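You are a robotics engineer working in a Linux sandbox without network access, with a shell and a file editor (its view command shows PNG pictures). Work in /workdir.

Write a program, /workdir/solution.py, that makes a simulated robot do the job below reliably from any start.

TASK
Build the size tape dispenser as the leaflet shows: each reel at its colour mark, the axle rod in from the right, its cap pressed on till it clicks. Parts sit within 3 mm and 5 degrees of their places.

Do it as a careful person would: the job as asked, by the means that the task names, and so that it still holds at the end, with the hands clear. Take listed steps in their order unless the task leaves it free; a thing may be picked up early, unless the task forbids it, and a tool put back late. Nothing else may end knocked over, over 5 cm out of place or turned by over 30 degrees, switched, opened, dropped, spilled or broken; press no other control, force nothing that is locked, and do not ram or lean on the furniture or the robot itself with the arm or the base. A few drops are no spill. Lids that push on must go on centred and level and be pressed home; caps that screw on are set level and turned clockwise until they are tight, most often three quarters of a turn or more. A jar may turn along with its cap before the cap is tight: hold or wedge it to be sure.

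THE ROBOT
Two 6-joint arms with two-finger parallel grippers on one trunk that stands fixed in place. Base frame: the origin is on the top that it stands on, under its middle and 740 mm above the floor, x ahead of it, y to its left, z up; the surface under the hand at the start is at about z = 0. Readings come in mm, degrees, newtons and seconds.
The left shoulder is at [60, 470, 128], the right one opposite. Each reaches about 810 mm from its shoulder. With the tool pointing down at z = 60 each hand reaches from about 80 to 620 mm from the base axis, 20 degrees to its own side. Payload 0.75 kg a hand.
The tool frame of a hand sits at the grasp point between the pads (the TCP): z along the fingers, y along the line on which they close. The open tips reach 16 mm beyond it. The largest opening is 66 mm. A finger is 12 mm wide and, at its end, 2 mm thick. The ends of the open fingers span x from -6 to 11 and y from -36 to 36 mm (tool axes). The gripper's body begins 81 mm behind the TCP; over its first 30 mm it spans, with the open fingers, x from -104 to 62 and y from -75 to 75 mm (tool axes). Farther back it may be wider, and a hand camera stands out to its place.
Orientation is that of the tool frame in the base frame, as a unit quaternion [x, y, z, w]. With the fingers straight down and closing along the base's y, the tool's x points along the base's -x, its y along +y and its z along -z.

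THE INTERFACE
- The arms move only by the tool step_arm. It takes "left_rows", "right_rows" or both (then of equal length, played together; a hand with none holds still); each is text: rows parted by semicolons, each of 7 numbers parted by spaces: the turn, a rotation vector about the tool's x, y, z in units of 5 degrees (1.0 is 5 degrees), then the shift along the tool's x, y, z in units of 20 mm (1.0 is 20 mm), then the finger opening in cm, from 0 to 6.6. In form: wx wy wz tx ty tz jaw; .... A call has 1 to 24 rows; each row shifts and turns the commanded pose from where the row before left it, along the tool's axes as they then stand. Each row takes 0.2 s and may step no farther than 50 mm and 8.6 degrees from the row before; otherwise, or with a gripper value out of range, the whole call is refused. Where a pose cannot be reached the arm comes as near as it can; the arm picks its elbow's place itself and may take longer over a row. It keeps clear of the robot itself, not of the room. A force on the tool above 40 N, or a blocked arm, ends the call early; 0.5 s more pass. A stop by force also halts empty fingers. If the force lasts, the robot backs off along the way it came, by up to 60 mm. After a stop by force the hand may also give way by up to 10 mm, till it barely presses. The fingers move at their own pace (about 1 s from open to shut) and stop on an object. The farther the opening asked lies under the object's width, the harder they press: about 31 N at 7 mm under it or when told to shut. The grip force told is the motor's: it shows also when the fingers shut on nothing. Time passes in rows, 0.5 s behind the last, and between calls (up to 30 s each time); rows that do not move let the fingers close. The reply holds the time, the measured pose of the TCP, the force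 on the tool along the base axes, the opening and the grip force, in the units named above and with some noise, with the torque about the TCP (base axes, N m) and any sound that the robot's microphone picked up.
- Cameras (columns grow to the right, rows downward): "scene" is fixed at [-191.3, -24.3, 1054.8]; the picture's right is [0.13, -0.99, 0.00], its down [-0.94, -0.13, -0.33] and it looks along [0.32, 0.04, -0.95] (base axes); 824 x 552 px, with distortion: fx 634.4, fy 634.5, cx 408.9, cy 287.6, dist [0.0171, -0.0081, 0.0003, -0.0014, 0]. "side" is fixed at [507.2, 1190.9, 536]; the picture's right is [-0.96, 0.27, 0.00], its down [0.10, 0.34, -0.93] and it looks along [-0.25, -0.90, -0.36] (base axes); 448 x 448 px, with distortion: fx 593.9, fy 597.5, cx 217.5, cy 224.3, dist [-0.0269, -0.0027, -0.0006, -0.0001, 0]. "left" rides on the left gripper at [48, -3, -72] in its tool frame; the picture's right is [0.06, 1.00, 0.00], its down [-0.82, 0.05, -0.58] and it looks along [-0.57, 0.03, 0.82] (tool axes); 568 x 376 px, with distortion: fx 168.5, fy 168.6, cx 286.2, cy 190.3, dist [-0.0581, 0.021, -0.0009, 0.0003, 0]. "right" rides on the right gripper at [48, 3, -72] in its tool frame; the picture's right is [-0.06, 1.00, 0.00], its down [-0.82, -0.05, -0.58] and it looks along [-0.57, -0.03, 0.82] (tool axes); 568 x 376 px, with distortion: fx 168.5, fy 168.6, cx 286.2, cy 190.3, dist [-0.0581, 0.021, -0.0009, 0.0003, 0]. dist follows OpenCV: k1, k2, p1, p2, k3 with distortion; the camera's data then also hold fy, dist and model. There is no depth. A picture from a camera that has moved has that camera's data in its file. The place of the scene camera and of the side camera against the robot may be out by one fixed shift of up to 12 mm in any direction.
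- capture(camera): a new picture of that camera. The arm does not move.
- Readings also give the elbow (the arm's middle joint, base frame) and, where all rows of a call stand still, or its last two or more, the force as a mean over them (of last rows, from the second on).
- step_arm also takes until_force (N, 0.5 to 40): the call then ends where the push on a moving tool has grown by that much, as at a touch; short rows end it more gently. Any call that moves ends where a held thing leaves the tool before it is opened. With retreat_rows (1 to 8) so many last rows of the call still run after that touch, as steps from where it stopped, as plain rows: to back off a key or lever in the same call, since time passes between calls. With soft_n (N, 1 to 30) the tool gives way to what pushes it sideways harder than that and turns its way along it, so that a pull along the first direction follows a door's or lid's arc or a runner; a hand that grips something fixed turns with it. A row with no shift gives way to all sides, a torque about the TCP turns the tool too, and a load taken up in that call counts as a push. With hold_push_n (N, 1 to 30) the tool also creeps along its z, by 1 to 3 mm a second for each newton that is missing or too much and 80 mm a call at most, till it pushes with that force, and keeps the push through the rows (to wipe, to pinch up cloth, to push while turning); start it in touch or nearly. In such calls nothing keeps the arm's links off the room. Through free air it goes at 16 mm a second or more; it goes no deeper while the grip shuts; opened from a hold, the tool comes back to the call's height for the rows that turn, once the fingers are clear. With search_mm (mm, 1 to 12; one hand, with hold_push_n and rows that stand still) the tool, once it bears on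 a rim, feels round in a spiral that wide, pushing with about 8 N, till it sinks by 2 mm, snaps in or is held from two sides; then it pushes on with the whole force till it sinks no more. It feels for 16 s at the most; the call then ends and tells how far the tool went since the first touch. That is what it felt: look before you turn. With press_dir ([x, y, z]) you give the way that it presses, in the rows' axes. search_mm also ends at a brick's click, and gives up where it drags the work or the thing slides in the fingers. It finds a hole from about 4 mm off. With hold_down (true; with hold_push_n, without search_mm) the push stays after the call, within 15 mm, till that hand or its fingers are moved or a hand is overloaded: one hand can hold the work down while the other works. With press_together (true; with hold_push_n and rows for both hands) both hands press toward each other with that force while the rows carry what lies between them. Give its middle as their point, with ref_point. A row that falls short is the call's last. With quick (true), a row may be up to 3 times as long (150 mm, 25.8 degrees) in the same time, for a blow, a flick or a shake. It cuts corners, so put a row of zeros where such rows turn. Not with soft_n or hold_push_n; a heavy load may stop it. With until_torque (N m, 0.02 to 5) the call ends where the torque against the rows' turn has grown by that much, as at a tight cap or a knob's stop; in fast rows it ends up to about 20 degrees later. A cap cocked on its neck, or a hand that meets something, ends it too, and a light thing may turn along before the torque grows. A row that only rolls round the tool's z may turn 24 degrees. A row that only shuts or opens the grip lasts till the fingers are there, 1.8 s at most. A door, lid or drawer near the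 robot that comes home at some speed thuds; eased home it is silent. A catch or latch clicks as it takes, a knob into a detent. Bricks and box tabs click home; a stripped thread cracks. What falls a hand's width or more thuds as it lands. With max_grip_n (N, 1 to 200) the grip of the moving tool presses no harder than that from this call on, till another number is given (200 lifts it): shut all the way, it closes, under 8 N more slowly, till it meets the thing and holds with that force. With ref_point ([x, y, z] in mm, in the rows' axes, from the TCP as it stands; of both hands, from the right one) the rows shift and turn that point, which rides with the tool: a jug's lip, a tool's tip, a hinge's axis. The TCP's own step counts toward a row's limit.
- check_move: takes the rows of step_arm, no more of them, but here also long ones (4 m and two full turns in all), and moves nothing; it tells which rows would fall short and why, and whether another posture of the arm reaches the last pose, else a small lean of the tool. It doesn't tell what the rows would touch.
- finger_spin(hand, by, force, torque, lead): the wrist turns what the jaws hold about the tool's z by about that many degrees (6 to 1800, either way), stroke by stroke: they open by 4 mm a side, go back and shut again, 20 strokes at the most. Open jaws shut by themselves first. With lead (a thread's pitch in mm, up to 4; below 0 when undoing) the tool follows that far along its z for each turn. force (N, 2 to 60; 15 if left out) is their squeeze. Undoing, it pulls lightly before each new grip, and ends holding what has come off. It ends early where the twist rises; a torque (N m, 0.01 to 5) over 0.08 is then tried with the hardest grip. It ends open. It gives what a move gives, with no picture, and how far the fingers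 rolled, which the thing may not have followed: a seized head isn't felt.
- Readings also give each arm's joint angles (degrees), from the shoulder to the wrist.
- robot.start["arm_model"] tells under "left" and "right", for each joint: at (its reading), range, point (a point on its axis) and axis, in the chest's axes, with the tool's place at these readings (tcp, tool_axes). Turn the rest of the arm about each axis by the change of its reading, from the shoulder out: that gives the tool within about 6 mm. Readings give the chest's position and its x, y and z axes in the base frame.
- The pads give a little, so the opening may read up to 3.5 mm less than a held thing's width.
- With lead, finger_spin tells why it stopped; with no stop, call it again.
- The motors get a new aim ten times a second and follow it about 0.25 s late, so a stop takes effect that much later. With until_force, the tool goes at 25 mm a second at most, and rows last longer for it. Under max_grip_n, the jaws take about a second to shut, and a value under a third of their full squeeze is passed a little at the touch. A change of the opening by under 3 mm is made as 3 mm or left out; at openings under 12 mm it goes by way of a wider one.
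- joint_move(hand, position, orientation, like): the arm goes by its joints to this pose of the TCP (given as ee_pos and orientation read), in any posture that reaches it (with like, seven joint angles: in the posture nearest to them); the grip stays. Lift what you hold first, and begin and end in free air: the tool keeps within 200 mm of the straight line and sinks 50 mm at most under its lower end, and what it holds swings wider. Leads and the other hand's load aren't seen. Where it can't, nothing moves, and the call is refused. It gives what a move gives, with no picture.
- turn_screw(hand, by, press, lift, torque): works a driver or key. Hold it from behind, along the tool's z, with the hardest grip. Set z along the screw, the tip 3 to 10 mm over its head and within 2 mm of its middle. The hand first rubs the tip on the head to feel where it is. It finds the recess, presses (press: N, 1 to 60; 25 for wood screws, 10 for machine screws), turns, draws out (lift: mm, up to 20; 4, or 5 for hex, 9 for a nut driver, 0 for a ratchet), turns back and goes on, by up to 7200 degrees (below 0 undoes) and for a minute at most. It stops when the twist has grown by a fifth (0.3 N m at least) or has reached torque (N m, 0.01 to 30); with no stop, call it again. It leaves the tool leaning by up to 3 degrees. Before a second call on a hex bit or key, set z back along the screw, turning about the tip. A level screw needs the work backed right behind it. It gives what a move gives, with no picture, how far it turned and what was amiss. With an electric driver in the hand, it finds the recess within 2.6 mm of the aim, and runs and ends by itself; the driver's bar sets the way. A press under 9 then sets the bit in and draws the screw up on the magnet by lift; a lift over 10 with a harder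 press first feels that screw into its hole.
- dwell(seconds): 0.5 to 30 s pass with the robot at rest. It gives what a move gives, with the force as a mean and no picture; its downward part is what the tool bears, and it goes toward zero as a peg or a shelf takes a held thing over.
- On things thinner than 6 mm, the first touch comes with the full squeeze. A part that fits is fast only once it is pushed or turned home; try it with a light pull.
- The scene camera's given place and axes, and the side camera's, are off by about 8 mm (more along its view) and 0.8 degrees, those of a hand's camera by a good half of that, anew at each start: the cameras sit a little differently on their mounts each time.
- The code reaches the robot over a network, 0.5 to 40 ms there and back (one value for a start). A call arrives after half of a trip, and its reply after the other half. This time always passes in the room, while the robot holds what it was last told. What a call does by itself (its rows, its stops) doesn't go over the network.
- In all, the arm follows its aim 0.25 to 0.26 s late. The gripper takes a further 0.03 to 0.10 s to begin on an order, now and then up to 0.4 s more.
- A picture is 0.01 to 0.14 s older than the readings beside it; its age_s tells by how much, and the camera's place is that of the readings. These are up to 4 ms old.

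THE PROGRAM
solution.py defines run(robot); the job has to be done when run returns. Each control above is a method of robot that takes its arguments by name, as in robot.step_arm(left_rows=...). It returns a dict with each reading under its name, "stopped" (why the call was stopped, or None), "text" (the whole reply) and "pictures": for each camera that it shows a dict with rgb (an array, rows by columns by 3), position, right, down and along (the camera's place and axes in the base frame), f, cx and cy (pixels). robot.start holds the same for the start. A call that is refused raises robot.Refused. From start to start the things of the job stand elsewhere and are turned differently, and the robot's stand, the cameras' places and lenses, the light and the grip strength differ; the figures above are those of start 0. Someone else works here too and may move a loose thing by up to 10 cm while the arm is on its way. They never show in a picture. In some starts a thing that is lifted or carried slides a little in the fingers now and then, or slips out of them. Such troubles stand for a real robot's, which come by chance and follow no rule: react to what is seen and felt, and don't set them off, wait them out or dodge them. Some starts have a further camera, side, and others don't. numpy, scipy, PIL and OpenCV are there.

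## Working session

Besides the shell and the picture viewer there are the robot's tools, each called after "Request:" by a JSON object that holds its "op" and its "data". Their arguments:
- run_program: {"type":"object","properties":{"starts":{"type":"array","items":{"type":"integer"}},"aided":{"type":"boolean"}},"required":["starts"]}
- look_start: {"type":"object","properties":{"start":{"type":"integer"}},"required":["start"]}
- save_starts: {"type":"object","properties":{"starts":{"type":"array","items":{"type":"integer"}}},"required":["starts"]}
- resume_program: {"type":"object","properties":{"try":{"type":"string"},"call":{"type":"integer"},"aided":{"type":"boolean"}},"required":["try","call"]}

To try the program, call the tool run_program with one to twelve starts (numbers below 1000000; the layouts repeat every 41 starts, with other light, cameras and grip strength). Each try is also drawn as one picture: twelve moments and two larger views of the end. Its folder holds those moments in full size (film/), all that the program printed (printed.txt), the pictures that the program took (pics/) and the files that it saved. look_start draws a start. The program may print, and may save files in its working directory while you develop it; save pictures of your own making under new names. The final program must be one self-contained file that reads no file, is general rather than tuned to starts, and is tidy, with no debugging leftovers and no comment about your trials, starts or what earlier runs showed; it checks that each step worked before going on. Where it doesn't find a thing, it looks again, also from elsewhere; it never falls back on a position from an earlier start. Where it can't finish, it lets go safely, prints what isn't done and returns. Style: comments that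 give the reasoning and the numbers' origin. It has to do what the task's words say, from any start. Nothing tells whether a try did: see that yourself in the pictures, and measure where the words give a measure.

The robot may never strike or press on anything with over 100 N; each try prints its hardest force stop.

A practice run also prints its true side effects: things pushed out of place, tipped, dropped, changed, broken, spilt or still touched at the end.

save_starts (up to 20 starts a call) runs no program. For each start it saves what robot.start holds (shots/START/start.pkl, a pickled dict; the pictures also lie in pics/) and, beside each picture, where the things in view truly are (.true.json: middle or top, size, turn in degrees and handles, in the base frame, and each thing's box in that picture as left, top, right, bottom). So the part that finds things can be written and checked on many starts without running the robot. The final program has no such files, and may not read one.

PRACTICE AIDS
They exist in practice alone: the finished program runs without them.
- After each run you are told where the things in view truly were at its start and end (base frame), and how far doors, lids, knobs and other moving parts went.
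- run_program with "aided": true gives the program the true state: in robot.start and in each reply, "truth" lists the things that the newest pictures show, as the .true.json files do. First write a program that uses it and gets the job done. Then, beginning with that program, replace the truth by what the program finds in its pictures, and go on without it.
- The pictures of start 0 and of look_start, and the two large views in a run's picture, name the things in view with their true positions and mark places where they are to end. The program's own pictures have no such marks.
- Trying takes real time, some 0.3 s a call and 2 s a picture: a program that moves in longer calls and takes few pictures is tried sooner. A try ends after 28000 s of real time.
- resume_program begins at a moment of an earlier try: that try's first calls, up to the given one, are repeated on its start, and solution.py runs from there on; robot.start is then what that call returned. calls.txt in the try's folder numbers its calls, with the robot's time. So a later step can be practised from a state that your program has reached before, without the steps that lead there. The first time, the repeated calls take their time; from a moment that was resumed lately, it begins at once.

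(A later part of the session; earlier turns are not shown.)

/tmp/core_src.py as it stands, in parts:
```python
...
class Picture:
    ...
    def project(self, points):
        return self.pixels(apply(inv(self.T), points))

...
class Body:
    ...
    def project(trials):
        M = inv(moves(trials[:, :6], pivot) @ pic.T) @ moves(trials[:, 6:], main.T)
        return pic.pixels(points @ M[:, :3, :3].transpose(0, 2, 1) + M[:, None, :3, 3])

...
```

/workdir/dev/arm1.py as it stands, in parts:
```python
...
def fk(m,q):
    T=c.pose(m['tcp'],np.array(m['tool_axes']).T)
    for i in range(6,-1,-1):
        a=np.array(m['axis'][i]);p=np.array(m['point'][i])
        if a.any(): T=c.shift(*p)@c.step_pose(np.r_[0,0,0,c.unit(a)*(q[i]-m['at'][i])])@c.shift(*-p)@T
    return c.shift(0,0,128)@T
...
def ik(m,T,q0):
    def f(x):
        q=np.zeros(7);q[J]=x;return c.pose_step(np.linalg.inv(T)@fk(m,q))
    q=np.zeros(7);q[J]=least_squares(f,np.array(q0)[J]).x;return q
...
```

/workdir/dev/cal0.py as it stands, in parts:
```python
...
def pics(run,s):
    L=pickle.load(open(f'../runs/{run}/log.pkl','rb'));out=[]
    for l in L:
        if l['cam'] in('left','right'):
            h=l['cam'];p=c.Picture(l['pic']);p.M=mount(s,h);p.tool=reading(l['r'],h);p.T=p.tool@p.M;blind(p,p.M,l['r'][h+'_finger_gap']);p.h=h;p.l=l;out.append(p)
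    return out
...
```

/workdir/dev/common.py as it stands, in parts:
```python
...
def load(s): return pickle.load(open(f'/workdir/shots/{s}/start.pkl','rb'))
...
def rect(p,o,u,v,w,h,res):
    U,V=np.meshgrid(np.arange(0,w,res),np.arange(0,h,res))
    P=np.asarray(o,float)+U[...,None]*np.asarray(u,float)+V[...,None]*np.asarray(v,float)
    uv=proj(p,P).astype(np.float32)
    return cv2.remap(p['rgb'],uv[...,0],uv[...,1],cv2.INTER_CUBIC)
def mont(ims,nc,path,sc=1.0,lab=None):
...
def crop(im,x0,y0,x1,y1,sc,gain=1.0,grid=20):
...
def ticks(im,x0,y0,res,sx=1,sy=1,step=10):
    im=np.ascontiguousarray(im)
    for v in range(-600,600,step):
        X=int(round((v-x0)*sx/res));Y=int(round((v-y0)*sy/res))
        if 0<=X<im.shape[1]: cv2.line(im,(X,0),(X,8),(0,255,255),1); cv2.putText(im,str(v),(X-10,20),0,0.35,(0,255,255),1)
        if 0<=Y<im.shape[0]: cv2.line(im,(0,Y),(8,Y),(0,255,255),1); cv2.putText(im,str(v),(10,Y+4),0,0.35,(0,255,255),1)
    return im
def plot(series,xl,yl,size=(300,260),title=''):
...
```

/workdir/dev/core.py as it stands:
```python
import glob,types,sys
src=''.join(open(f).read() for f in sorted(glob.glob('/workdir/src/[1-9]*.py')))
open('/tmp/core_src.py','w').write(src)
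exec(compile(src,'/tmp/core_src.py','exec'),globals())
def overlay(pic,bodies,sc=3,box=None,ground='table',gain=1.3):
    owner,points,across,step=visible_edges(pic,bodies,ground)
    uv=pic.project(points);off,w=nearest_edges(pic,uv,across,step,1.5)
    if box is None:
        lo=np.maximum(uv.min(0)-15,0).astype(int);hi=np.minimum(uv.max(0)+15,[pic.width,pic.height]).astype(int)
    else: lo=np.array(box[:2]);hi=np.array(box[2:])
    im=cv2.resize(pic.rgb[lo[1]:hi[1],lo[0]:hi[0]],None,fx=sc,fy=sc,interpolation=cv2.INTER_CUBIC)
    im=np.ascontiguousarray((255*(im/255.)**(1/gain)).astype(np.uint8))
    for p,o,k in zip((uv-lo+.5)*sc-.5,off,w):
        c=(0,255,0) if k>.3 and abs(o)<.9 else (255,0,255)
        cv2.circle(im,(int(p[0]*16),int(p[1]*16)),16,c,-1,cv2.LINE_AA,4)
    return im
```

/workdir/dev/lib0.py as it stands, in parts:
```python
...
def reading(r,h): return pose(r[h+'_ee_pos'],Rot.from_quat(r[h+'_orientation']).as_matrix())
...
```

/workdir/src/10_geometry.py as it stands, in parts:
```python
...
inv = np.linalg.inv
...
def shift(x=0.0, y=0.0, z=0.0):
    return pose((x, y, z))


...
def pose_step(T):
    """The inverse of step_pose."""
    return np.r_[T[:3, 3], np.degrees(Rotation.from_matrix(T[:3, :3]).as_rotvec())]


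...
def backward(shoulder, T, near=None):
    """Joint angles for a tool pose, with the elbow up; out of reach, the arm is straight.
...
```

Request:
{"op": "run_program", "data": {"starts": [3,8], "aided": true}}

```text
start 3: the program ran to its end; ended at 184 s after 211 calls; force stops 0; side effects: none; picture: runs/007_start3/film.png
truly, at the start (base frame, mm): tape dispenser base middle [337.0, 0.0, 14.0], turned -90.0 degrees; plywood divider middle [327.0, 364.0, 43.0], turned -90.0 degrees; plywood divider middle [327.0, 322.0, 43.0], turned -90.0 degrees; plywood divider middle [327.0, 280.0, 43.0], turned -90.0 degrees; plywood divider middle [327.0, 238.0, 43.0], turned -90.0 degrees; plywood divider middle [327.0, 196.0, 43.0], turned -90.0 degrees; size tape reel middle [359.0, -280.0, 20.0], turned -90.0 degrees; size tape reel middle [292.0, -162.0, 20.0], turned 57.0 degrees; size tape reel middle [399.0, -186.0, 20.0], turned -173.0 degrees; size tape reel middle [275.0, -280.0, 20.0], turned 30.0 degrees; axle rod middle [347.0, -415.0, 26.0], turned -90.0 degrees; guide roller middle [347.0, -339.0, 26.0], turned -90.0 degrees; guide roller middle [347.0, -377.0, 26.0], turned -90.0 degrees; end cap middle [546.0, -251.0, 10.0], turned -94.0 degrees; tape dispenser leaflet middle [581.0, 9.0, 133.0], turned -88.0 degrees; reel board middle [347.0, -300.0, 13.0], turned -90.0 degrees
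truly, at the end (base frame, mm): tape dispenser base middle [337.0, 0.0, 14.0], turned -90.0 degrees; plywood divider middle [327.0, 364.0, 43.0], turned -90.0 degrees; plywood divider middle [327.0, 322.0, 43.0], turned -90.0 degrees; plywood divider middle [327.0, 280.0, 43.0], turned -90.0 degrees; plywood divider middle [327.0, 238.0, 43.0], turned -90.0 degrees; plywood divider middle [327.0, 196.0, 43.0], turned -90.0 degrees; size tape reel middle [359.0, -280.0, 20.0], turned -90.0 degrees; size tape reel middle [292.0, -162.0, 20.0], turned 57.0 degrees; size tape reel middle [399.0, -186.0, 20.0], turned -173.0 degrees; size tape reel middle [275.0, -280.0, 20.0], turned 30.0 degrees; axle rod middle [347.0, -415.0, 26.0], turned -90.0 degrees; guide roller middle [347.0, -339.0, 26.0], turned -90.0 degrees; guide roller middle [347.0, -377.0, 26.0], turned -90.0 degrees; end cap middle [546.0, -251.0, 10.0], turned -94.0 degrees; divider holder middle [327.0, 280.0, 10.0], turned -90.0 degrees; reel board middle [347.0, -300.0, 13.0], turned -90.0 degrees
and 0.0 degrees; no clear posture reaches the last pose from here)', 'left hand would fall short': 'row 2 (row 2: the arm is stretched; short by 337.0 mm and 0.0 degrees; no clear posture reaches the last pose from here)', 'truth': [{'name': 'tape dispenser base', 'centre': [337.0, 0.0, 14.0], 'size': [220.0, 128.0, 27.0], 'yaw': -90.0, 'tilt': 0, 'foot_top_z': [0.0, 27.0]}, {'name': 'plywood divider', 'centre': [327.0, 364.0, 43.0], 'size': [6.0, 100.0, 75.0], 'yaw': -90.0, 'tilt': 0, 'foot_top_z': [5.0, 80.0]}, {'name': 'plywood divider', 'centre': [327.0, 322.0, 43.0], 'size': [6.0, 100.0, 75.0], 'yaw': -90.0, 'tilt': 0, 'foot_top_z': [5.0, 80.0]}, {'name': 'plywood divider', 'centre': [327.0, 280.0, 43.0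], 'size': [6.0, 100.0, 75.0], 'yaw': -90.0, 'tilt': 0, 'foot_top_z': [5.0, 80.0]}, {'name': 'plywood divider', 'centre': [327.0, 238.0, 43.0], 'size': [6.0, 100.0, 75.0], 'yaw': -90.0, 'tilt': 0, 'foot_top_z': [5.0, 80.0]}, {'name': 'plywood divider', 'centre': [327.0, 196.0, 43.0], 'size': [6.0, 100.0, 75.0], 'yaw': -90.0, 'tilt': 0, 'foot_top_z': [5.0, 80.0]}, {'name': 'size tape reel', 'centre': [359.0, -280.0, 20.0], 'size': [56.0, 56.0, 24.0], 'yaw': -90.0, 'tilt': 0, 'foot_top_z': [8.0, 32.0]}, {'name': 'size tape reel', 'centre': [292.0, -162.0, 20.0], 'size': [56.0, 56.0, 24.0], 'yaw': 57.0, 'tilt': 0, 'foot_top_z': [8.0, 32.0]}, {'name': 'size tape reel', 'centre': [399.0, -186.0, 20.0], 'size': [56.0, 56.0, 24.0], 'yaw': -173.0, 'tilt': 0, 'foot_top_z': [8.0, 32.0]}, {'name': 'size tape reel', 'centre': [275.0, -280.0, 20.0], 'size': [56.0, 56.0, 24.0], 'yaw': 30.0, 'tilt': 0, 'foot_top_z': [8.0, 32.0]}, {'name': 'axle rod', 'centre': [347.0, -415.0, 26.0], 'size': [24.0, 24.0, 206.0], 'yaw': -90.0, 'tilt': 90, 'foot_top_z': [12.0, 40.0]}, {'name': 'guide roller', 'centre': [347.0, -339.0, 26.0], 'size': [16.0, 16.0, 200.0], 'yaw': -90.0, 'tilt': 90, 'foot_top_z': [17.0, 35.0]}, {'name': 'guide roller', 'centre': [347.0, -377.0, 26.0], 'size': [16.0, 16.0, 200.0], 'yaw': -90.0, 'tilt': 90, 'foot_top_z': [17.0, 35.0]}, {'name': 'end cap', 'centre': [546.0, -251.0, 10.0], 'size': [22.0, 22.0, 20.0], 'yaw': -94.0, 'tilt': 0, 'foot_top_z': [0.0, 20.0]}, {'name': 'divider holder', 'centre': [327.0, 280.0, 10.0], 'size': [220.0, 110.0, 19.0], 'yaw': -90.0, 'tilt': 0, 'foot_top_z': [0.0, 19.0]}, {'name': 'reel board', 'centre': [347.0, -300.0, 13.0], 'size': [280.0, 230.0, 26.0], 'yaw': -90.0, 'tilt': 0, 'foot_top_z': [0.0, 26.0]}], 'pictures': {}}

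start 8: the program ran to its end; ended at 185 s after 211 calls; force stops 0; side effects: none; picture: runs/007_start8/film.png
truly, at the start (base frame, mm): tape dispenser base middle [287.0, 50.0, 14.0], turned -90.0 degrees; plywood divider middle [277.0, 414.0, 43.0], turned -90.0 degrees; plywood divider middle [277.0, 372.0, 43.0], turned -90.0 degrees; plywood divider middle [277.0, 330.0, 43.0], turned -90.0 degrees; plywood divider middle [277.0, 288.0, 43.0], turned -90.0 degrees; plywood divider middle [277.0, 246.0, 43.0], turned -90.0 degrees; size tape reel middle [309.0, -230.0, 20.0], turned -90.0 degrees; size tape reel middle [217.0, -123.0, 20.0], turned 15.0 degrees; size tape reel middle [339.0, -113.0, 20.0], turned -89.0 degrees; size tape reel middle [225.0, -230.0, 20.0], turned 30.0 degrees; axle rod middle [297.0, -365.0, 26.0], turned -90.0 degrees; guide roller middle [297.0, -289.0, 26.0], turned -90.0 degrees; guide roller middle [297.0, -327.0, 26.0], turned -90.0 degrees; end cap middle [463.0, -168.0, 10.0], turned 150.0 degrees; tape dispenser leaflet middle [542.0, 80.0, 133.0], turned -86.0 degrees; reel board middle [297.0, -250.0, 13.0], turned -90.0 degrees
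truly, at the end (base frame, mm): tape dispenser base middle [287.0, 50.0, 14.0], turned -90.0 degrees; plywood divider middle [277.0, 414.0, 43.0], turned -90.0 degrees; plywood divider middle [277.0, 372.0, 43.0], turned -90.0 degrees; plywood divider middle [277.0, 330.0, 43.0], turned -90.0 degrees; plywood divider middle [277.0, 288.0, 43.0], turned -90.0 degrees; plywood divider middle [277.0, 246.0, 43.0], turned -90.0 degrees; size tape reel middle [309.0, -230.0, 20.0], turned -90.0 degrees; size tape reel middle [217.0, -123.0, 20.0], turned 15.0 degrees; size tape reel middle [339.0, -113.0, 20.0], turned -89.0 degrees; size tape reel middle [225.0, -230.0, 20.0], turned 30.0 degrees; axle rod middle [297.0, -365.0, 26.0], turned -90.0 degrees; guide roller middle [297.0, -289.0, 26.0], turned -90.0 degrees; guide roller middle [297.0, -327.0, 26.0], turned -90.0 degrees; end cap middle [463.0, -168.0, 10.0], turned 150.0 degrees; reel board middle [297.0, -250.0, 13.0], turned -90.0 degrees; divider holder middle [277.0, 330.0, 10.0], turned -90.0 degrees
and 0.0 degrees; no clear posture reaches the last pose from here)', 'left hand would fall short': 'row 2 (row 2: the arm is stretched; short by 337.0 mm and 0.0 degrees; no clear posture reaches the last pose from here)', 'truth': [{'name': 'tape dispenser base', 'centre': [287.0, 50.0, 14.0], 'size': [220.0, 128.0, 27.0], 'yaw': -90.0, 'tilt': 0, 'foot_top_z': [0.0, 27.0]}, {'name': 'plywood divider', 'centre': [277.0, 414.0, 43.0], 'size': [6.0, 100.0, 75.0], 'yaw': -90.0, 'tilt': 0, 'foot_top_z': [5.0, 80.0]}, {'name': 'plywood divider', 'centre': [277.0, 372.0, 43.0], 'size': [6.0, 100.0, 75.0], 'yaw': -90.0, 'tilt': 0, 'foot_top_z': [5.0, 80.0]}, {'name': 'plywood divider', 'centre': [277.0, 330.0, 43.0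], 'size': [6.0, 100.0, 75.0], 'yaw': -90.0, 'tilt': 0, 'foot_top_z': [5.0, 80.0]}, {'name': 'plywood divider', 'centre': [277.0, 288.0, 43.0], 'size': [6.0, 100.0, 75.0], 'yaw': -90.0, 'tilt': 0, 'foot_top_z': [5.0, 80.0]}, {'name': 'plywood divider', 'centre': [277.0, 246.0, 43.0], 'size': [6.0, 100.0, 75.0], 'yaw': -90.0, 'tilt': 0, 'foot_top_z': [5.0, 80.0]}, {'name': 'size tape reel', 'centre': [309.0, -230.0, 20.0], 'size': [56.0, 56.0, 24.0], 'yaw': -90.0, 'tilt': 0, 'foot_top_z': [8.0, 32.0]}, {'name': 'size tape reel', 'centre': [217.0, -123.0, 20.0], 'size': [56.0, 56.0, 24.0], 'yaw': 15.0, 'tilt': 0, 'foot_top_z': [8.0, 32.0]}, {'name': 'size tape reel', 'centre': [339.0, -113.0, 20.0], 'size': [56.0, 56.0, 24.0], 'yaw': -89.0, 'tilt': 0, 'foot_top_z': [8.0, 32.0]}, {'name': 'size tape reel', 'centre': [225.0, -230.0, 20.0], 'size': [56.0, 56.0, 24.0], 'yaw': 30.0, 'tilt': 0, 'foot_top_z': [8.0, 32.0]}, {'name': 'axle rod', 'centre': [297.0, -365.0, 26.0], 'size': [24.0, 24.0, 206.0], 'yaw': -90.0, 'tilt': 90, 'foot_top_z': [12.0, 40.0]}, {'name': 'guide roller', 'centre': [297.0, -289.0, 26.0], 'size': [16.0, 16.0, 200.0], 'yaw': -90.0, 'tilt': 90, 'foot_top_z': [17.0, 35.0]}, {'name': 'guide roller', 'centre': [297.0, -327.0, 26.0], 'size': [16.0, 16.0, 200.0], 'yaw': -90.0, 'tilt': 90, 'foot_top_z': [17.0, 35.0]}, {'name': 'end cap', 'centre': [463.0, -168.0, 10.0], 'size': [22.0, 22.0, 20.0], 'yaw': 150.0, 'tilt': 0, 'foot_top_z': [0.0, 20.0]}, {'name': 'reel board', 'centre': [297.0, -250.0, 13.0], 'size': [280.0, 230.0, 26.0], 'yaw': -90.0, 'tilt': 0, 'foot_top_z': [0.0, 26.0]}, {'name': 'divider holder', 'centre': [277.0, 330.0, 10.0], 'size': [220.0, 110.0, 19.0], 'yaw': -90.0, 'tilt': 0, 'foot_top_z': [0.0, 19.0]}], 'pictures': {}}
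```

```bash
cd /workdir/dev; cut -c1-200 ../runs/007_start3/printed.txt; cat > t.py <<'E'
from core import *
from common import *
from lib0 import reading
DD=[]
for s in (3,8):
    L=pickle.load(open(f'../runs/007_start{s}/log.pkl','rb'))
    for h,sg in(('left',1),('right',-1)):
        S=np.array([60,470*sg,128.])
        D=np.array([np.r_[q[h],backward(S,reading(r,h)),np.array(r[h+'_joint angles'])[[0,1,3,4,5,6]]*[-sg,1,1,-sg,1,-sg]] for q,r in L]);DD.append(D)
ims=[]
for o in (0,98):
    ims+=[plot([(D[o:o+73,k]-D[o,k],D[o:o+73,k]-(D[o:o+73,6+k] if k<3 else D[o:o+73,12+k])) for D in DD],(-1.8,1.8),(-1.2,1.2),title='err vs cmd') for k in range(6)]
    ims+=[plot([(D[o+73:o+98,6+k]-D[o+72:o+97,6+k],D[o+73:o+98,k]-D[o+73:o+98,6+k]) for D in DD],(-3,3),(-1.2,1.2),title='err vs move') for k in range(6)]
mont(ims,6,'a.png')
E
python t.py
```

```text
175.1 [277.6, 254.3, 192.9] [0.002, 1.0, 0.006, -0.01] [-4.5, 6.0, -4.5]
[278.1, 254.0, 193.5] [-5.1, 6.3, -4.6]
[278.6, 253.2, 210.9] [-1.8, 4.6, -5.1]
[280.6, 251.2, 199.0] [1.0, 0.6, 3.3]
[280.4, 250.9, 179.6] [2.1, 0.7, 4.0]
[277.9, 253.3, 189.8] [-0.6, 2.6, -5.0]
180.7 [277.1, -253.7, 192.7] [0.0, 1.0, -0.003, -0.011] [-4.8, -6.1, -4.8]
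[278.0, -254.0, 193.0] [-5.6, -6.8, -4.3]
[279.5, -252.7, 211.7] [-4.1, -5.7, -4.7]
[280.2, -251.4, 198.7] [2.9, 0.2, 3.2]
[279.8, -251.9, 179.0] [2.3, -0.8, 3.9]
[278.1, -253.2, 190.5] [-3.8, -4.4, -5.1]
{'stopped': None, 'text': 'left hand would fall short: row 2 (row 2: the arm is stretched; short by 337.0 mm and 0.0 degrees; no clear posture reaches the last pose from here)', 'left hand would fall 
```

View /workdir/v/a.png

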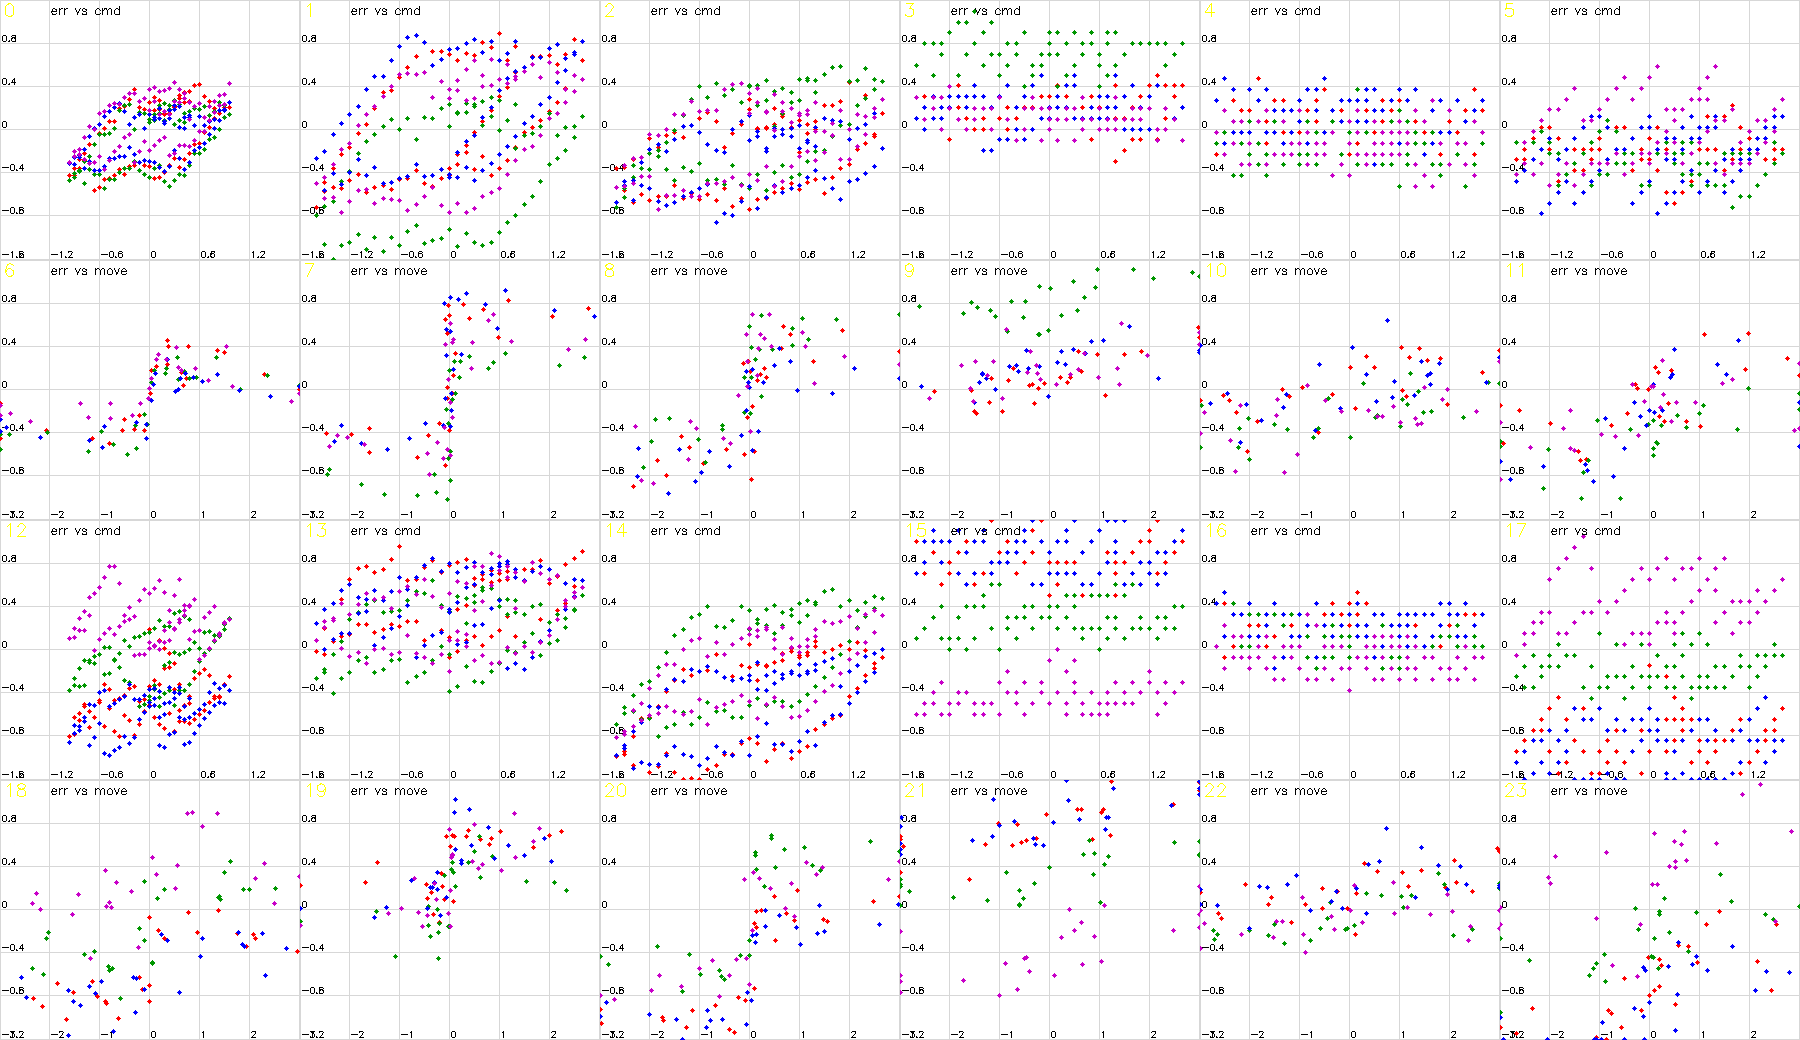

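```bash
cd /workdir/dev; cat >> arm1.py <<'E'
def calibrated(run,s):
    R=pickle.load(open('camposes.pkl','rb'));P=pics(run,s)
    for h in('left','right'):
        m=load(s)['arm_model'][h]
        Q={i:ik(m,p.tool,p.l['r'][h+'_joint angles']) for i,p in enumerate(P) if p.h==h}
        D=[(Q[i],R[s,i][0]@np.linalg.inv(P[i].M)) for i in Q if R[s,i][1]>200 and R[s,i][2]>.6]
        def T_(q,x):
            q=q.copy();q[J]+=x[:6];return c.shift(*x[6:9])@fk(m,q)@c.shift(-.65,0,-.5)
        f=lambda x:np.r_[(np.array([c.pose_step(np.linalg.inv(T)@T_(q,x)) for q,T in D])*[1,1,1,2,2,2]).ravel(),x[:6]/3,x[6:9]/4]
        r=least_squares(f,np.zeros(9),loss='soft_l1');print(h,len(D),r.x,r.fun[:-9].std())
        for i in Q: P[i].T=T_(Q[i],r.x)@P[i].M
    return P
def prect(p,o,u,v,w,h,res):
    U,V=np.meshgrid(np.arange(0,w,res),np.arange(0,h,res))
    P=np.asarray(o,float)+U[...,None]*np.asarray(u,float)+V[...,None]*np.asarray(v,float)
    uv=p.project(P).astype(np.float32)
    return (255*(cv2.remap(p.rgb,uv[...,0],uv[...,1],cv2.INTER_CUBIC)/255.)**(1/1.3)).astype(np.uint8)
E
cat > t.py <<'E'
from arm1 import *
P=calibrated('005_start3',3)
ims=[]
for i in (14,16,17,18,19,20):
    ims.append(ticks(prect(P[i],(227,-320,26),(1,0,0),(0,-1,0),240,120,0.25),-120,-20,.25,1,-1))
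mont(ims,2,'a.png')
E
python t.py
```

```text
left 14 [-0.57  0.26 -0.39  1.38 -0.16  2.67 -2.4   3.29 -0.26] 0.6518349308806917
right 6 [-0.62  0.3   0.29  1.91 -1.67 -0.91 -3.95 -5.21  3.15] 1.0108795160057522
```

View /workdir/v/a.png

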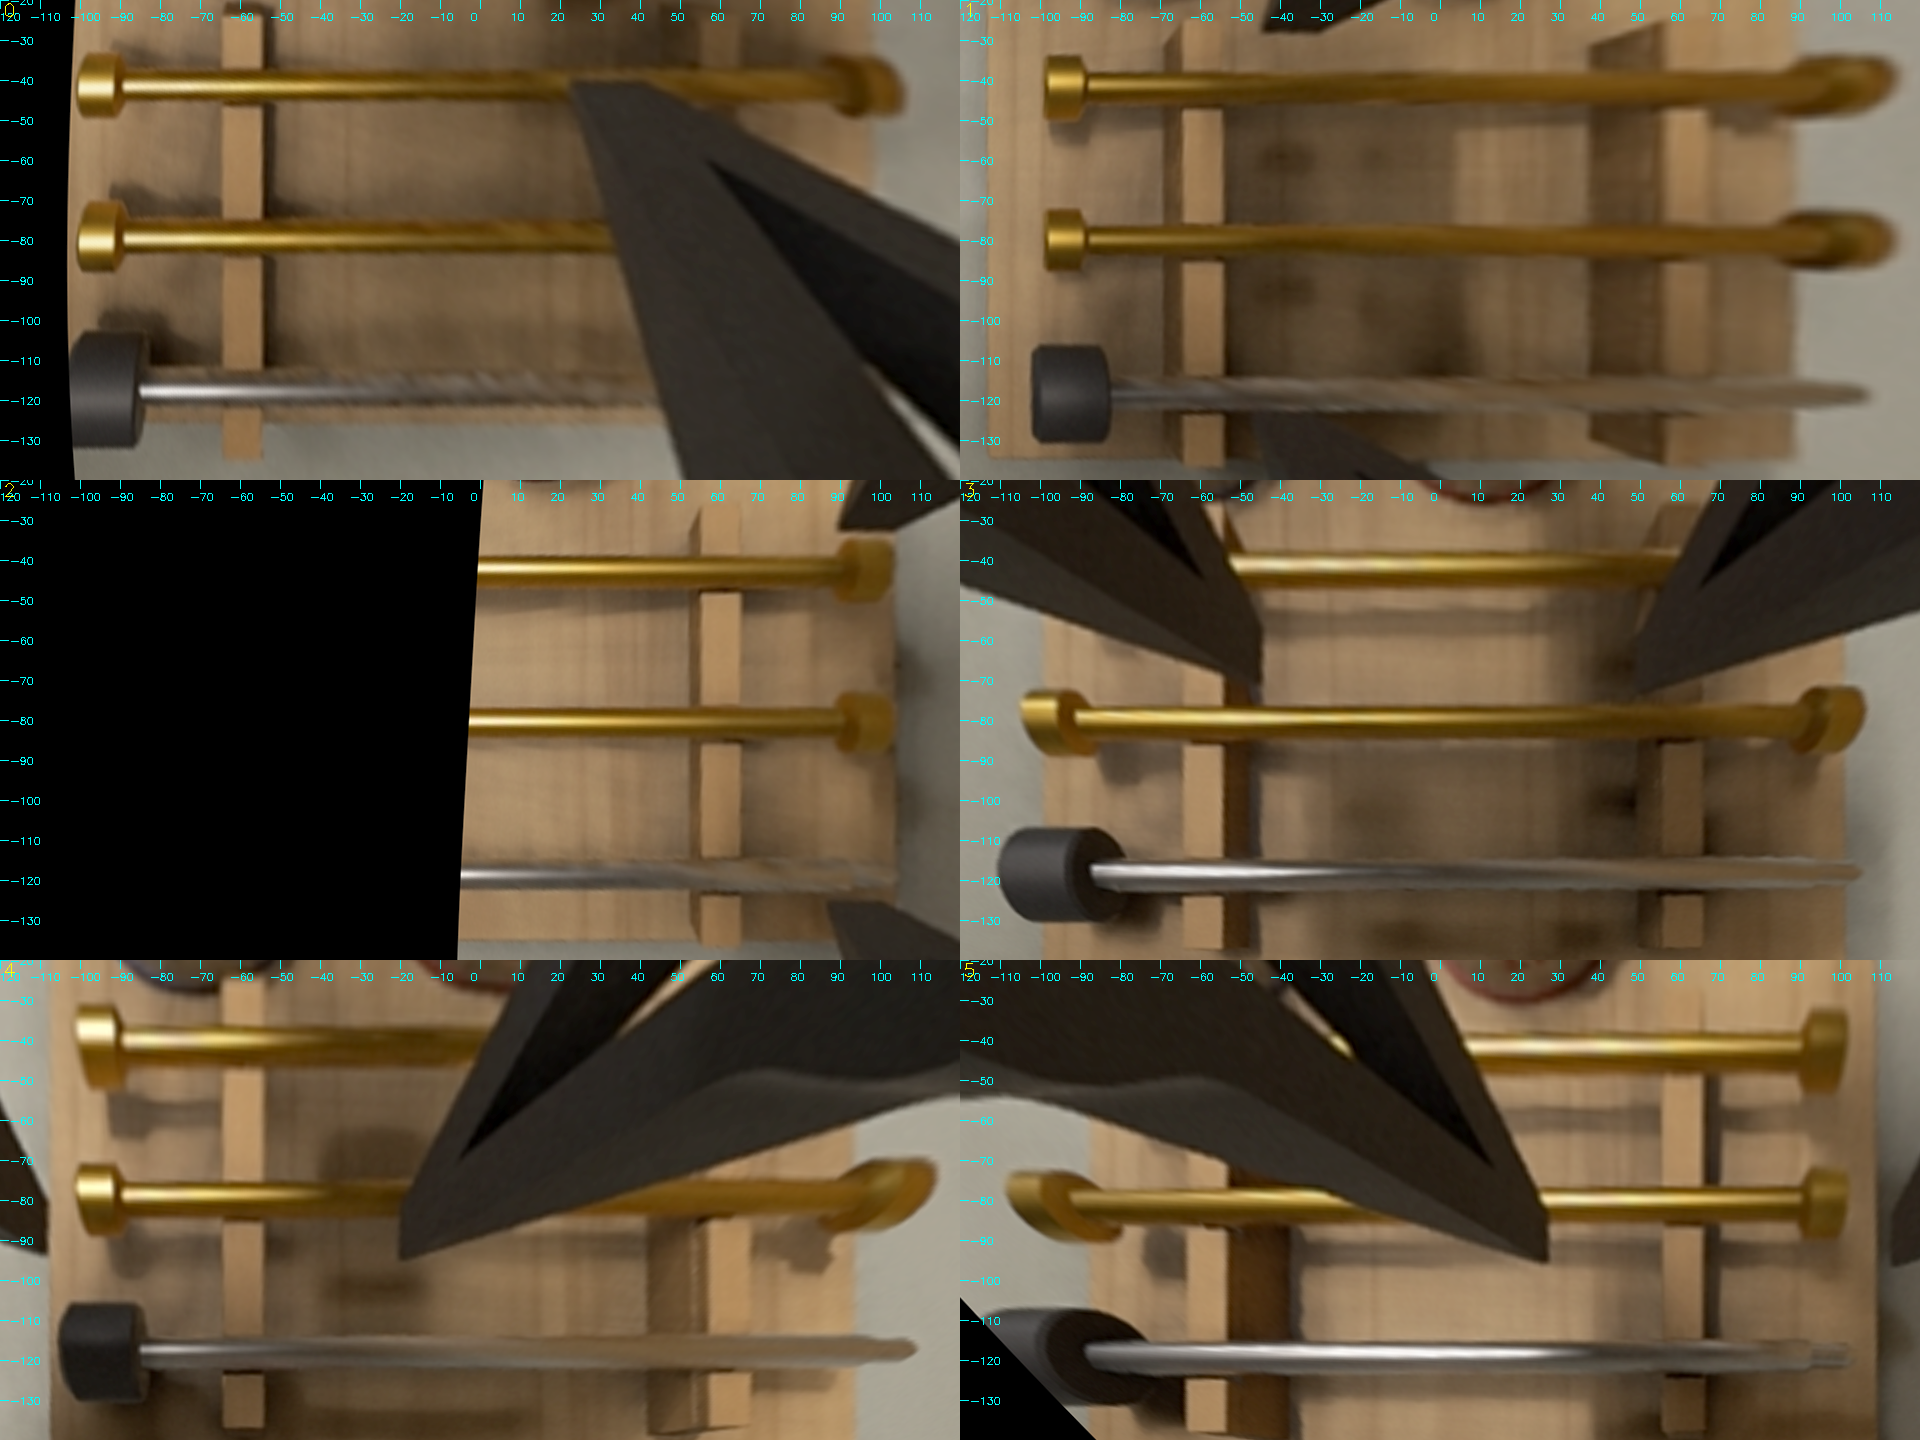

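```bash
cd /workdir/dev; cat > t.py <<'E'
from common import *
ims=[]
for s in range(0,40,2):
    p=load(s)['pictures']['scene']
    ims.append(rect(p,(700,560,15),(0,-1,0),(-1,0,0),1120,760,2.5))
mont(ims,4,'a.png',lab=list(range(0,40,2)))
E
python t.py
```

```text
(no output)
```

View /workdir/v/a.png

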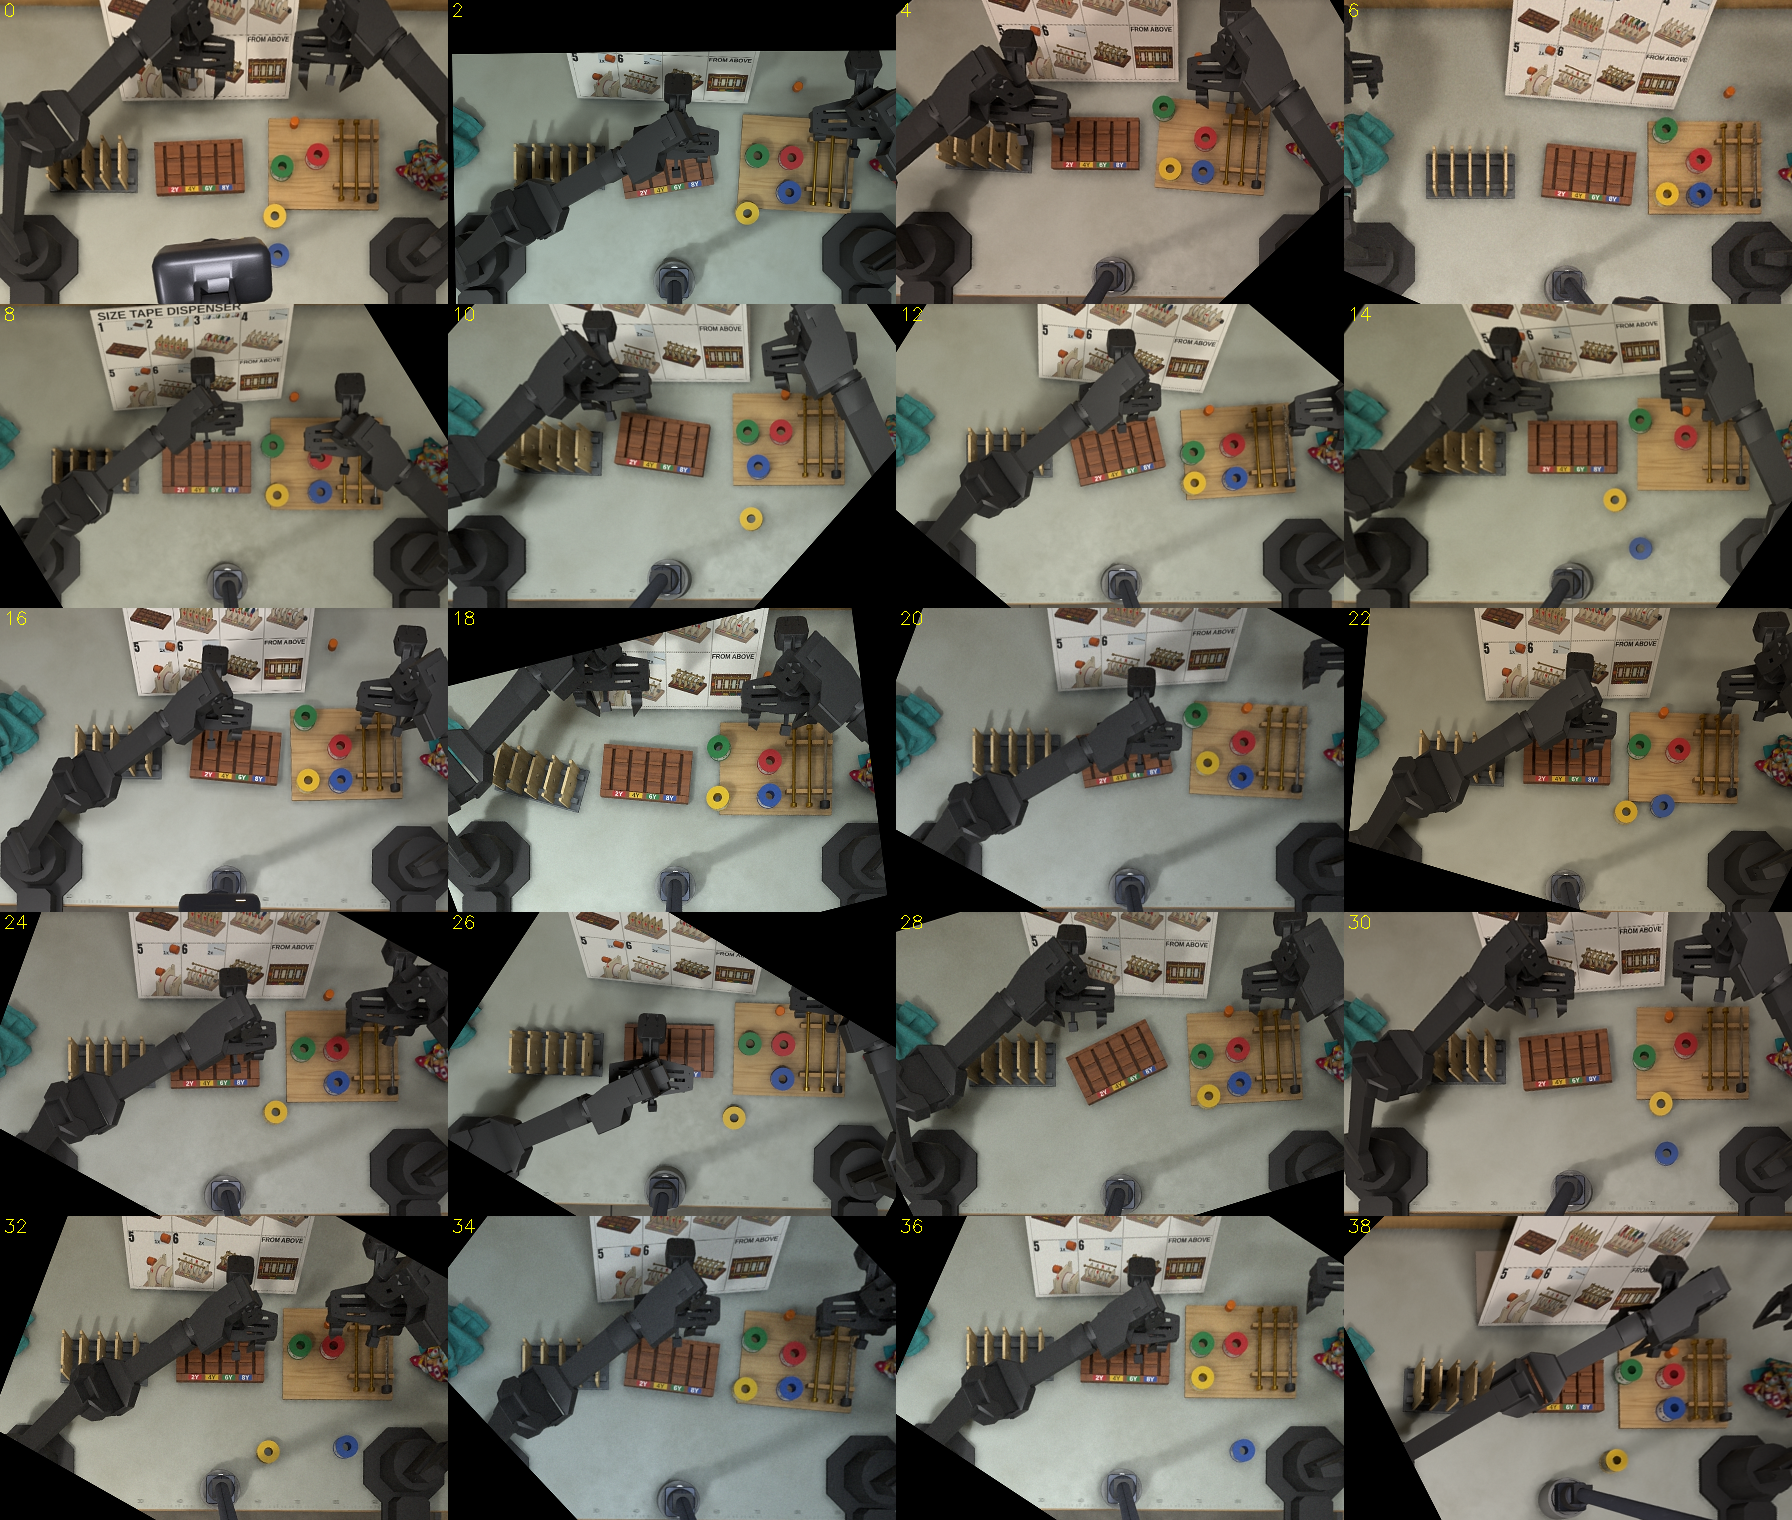

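```bash
cd /workdir/dev; cat > t.py <<'E'
from arm1 import *
P=calibrated('005_start3',3)
ims=[crop(P[7].rgb,260,60,480,230,4,1.3),crop(P[8].rgb,130,40,350,210,4,1.3),crop(P[11].rgb,220,160,400,330,4,1.3),crop(P[15].rgb,400,0,568,130,5,1.3),crop(P[17].rgb,370,0,568,150,4,1.3),crop(P[22].rgb,250,130,330,200,9,1.3)]
mont(ims,2,'a.png')
E
python t.py
```

```text
left 14 [-0.57  0.26 -0.39  1.38 -0.16  2.67 -2.4   3.29 -0.26] 0.6518349308806917
right 6 [-0.62  0.3   0.29  1.91 -1.67 -0.91 -3.95 -5.21  3.15] 1.0108795160057522
```

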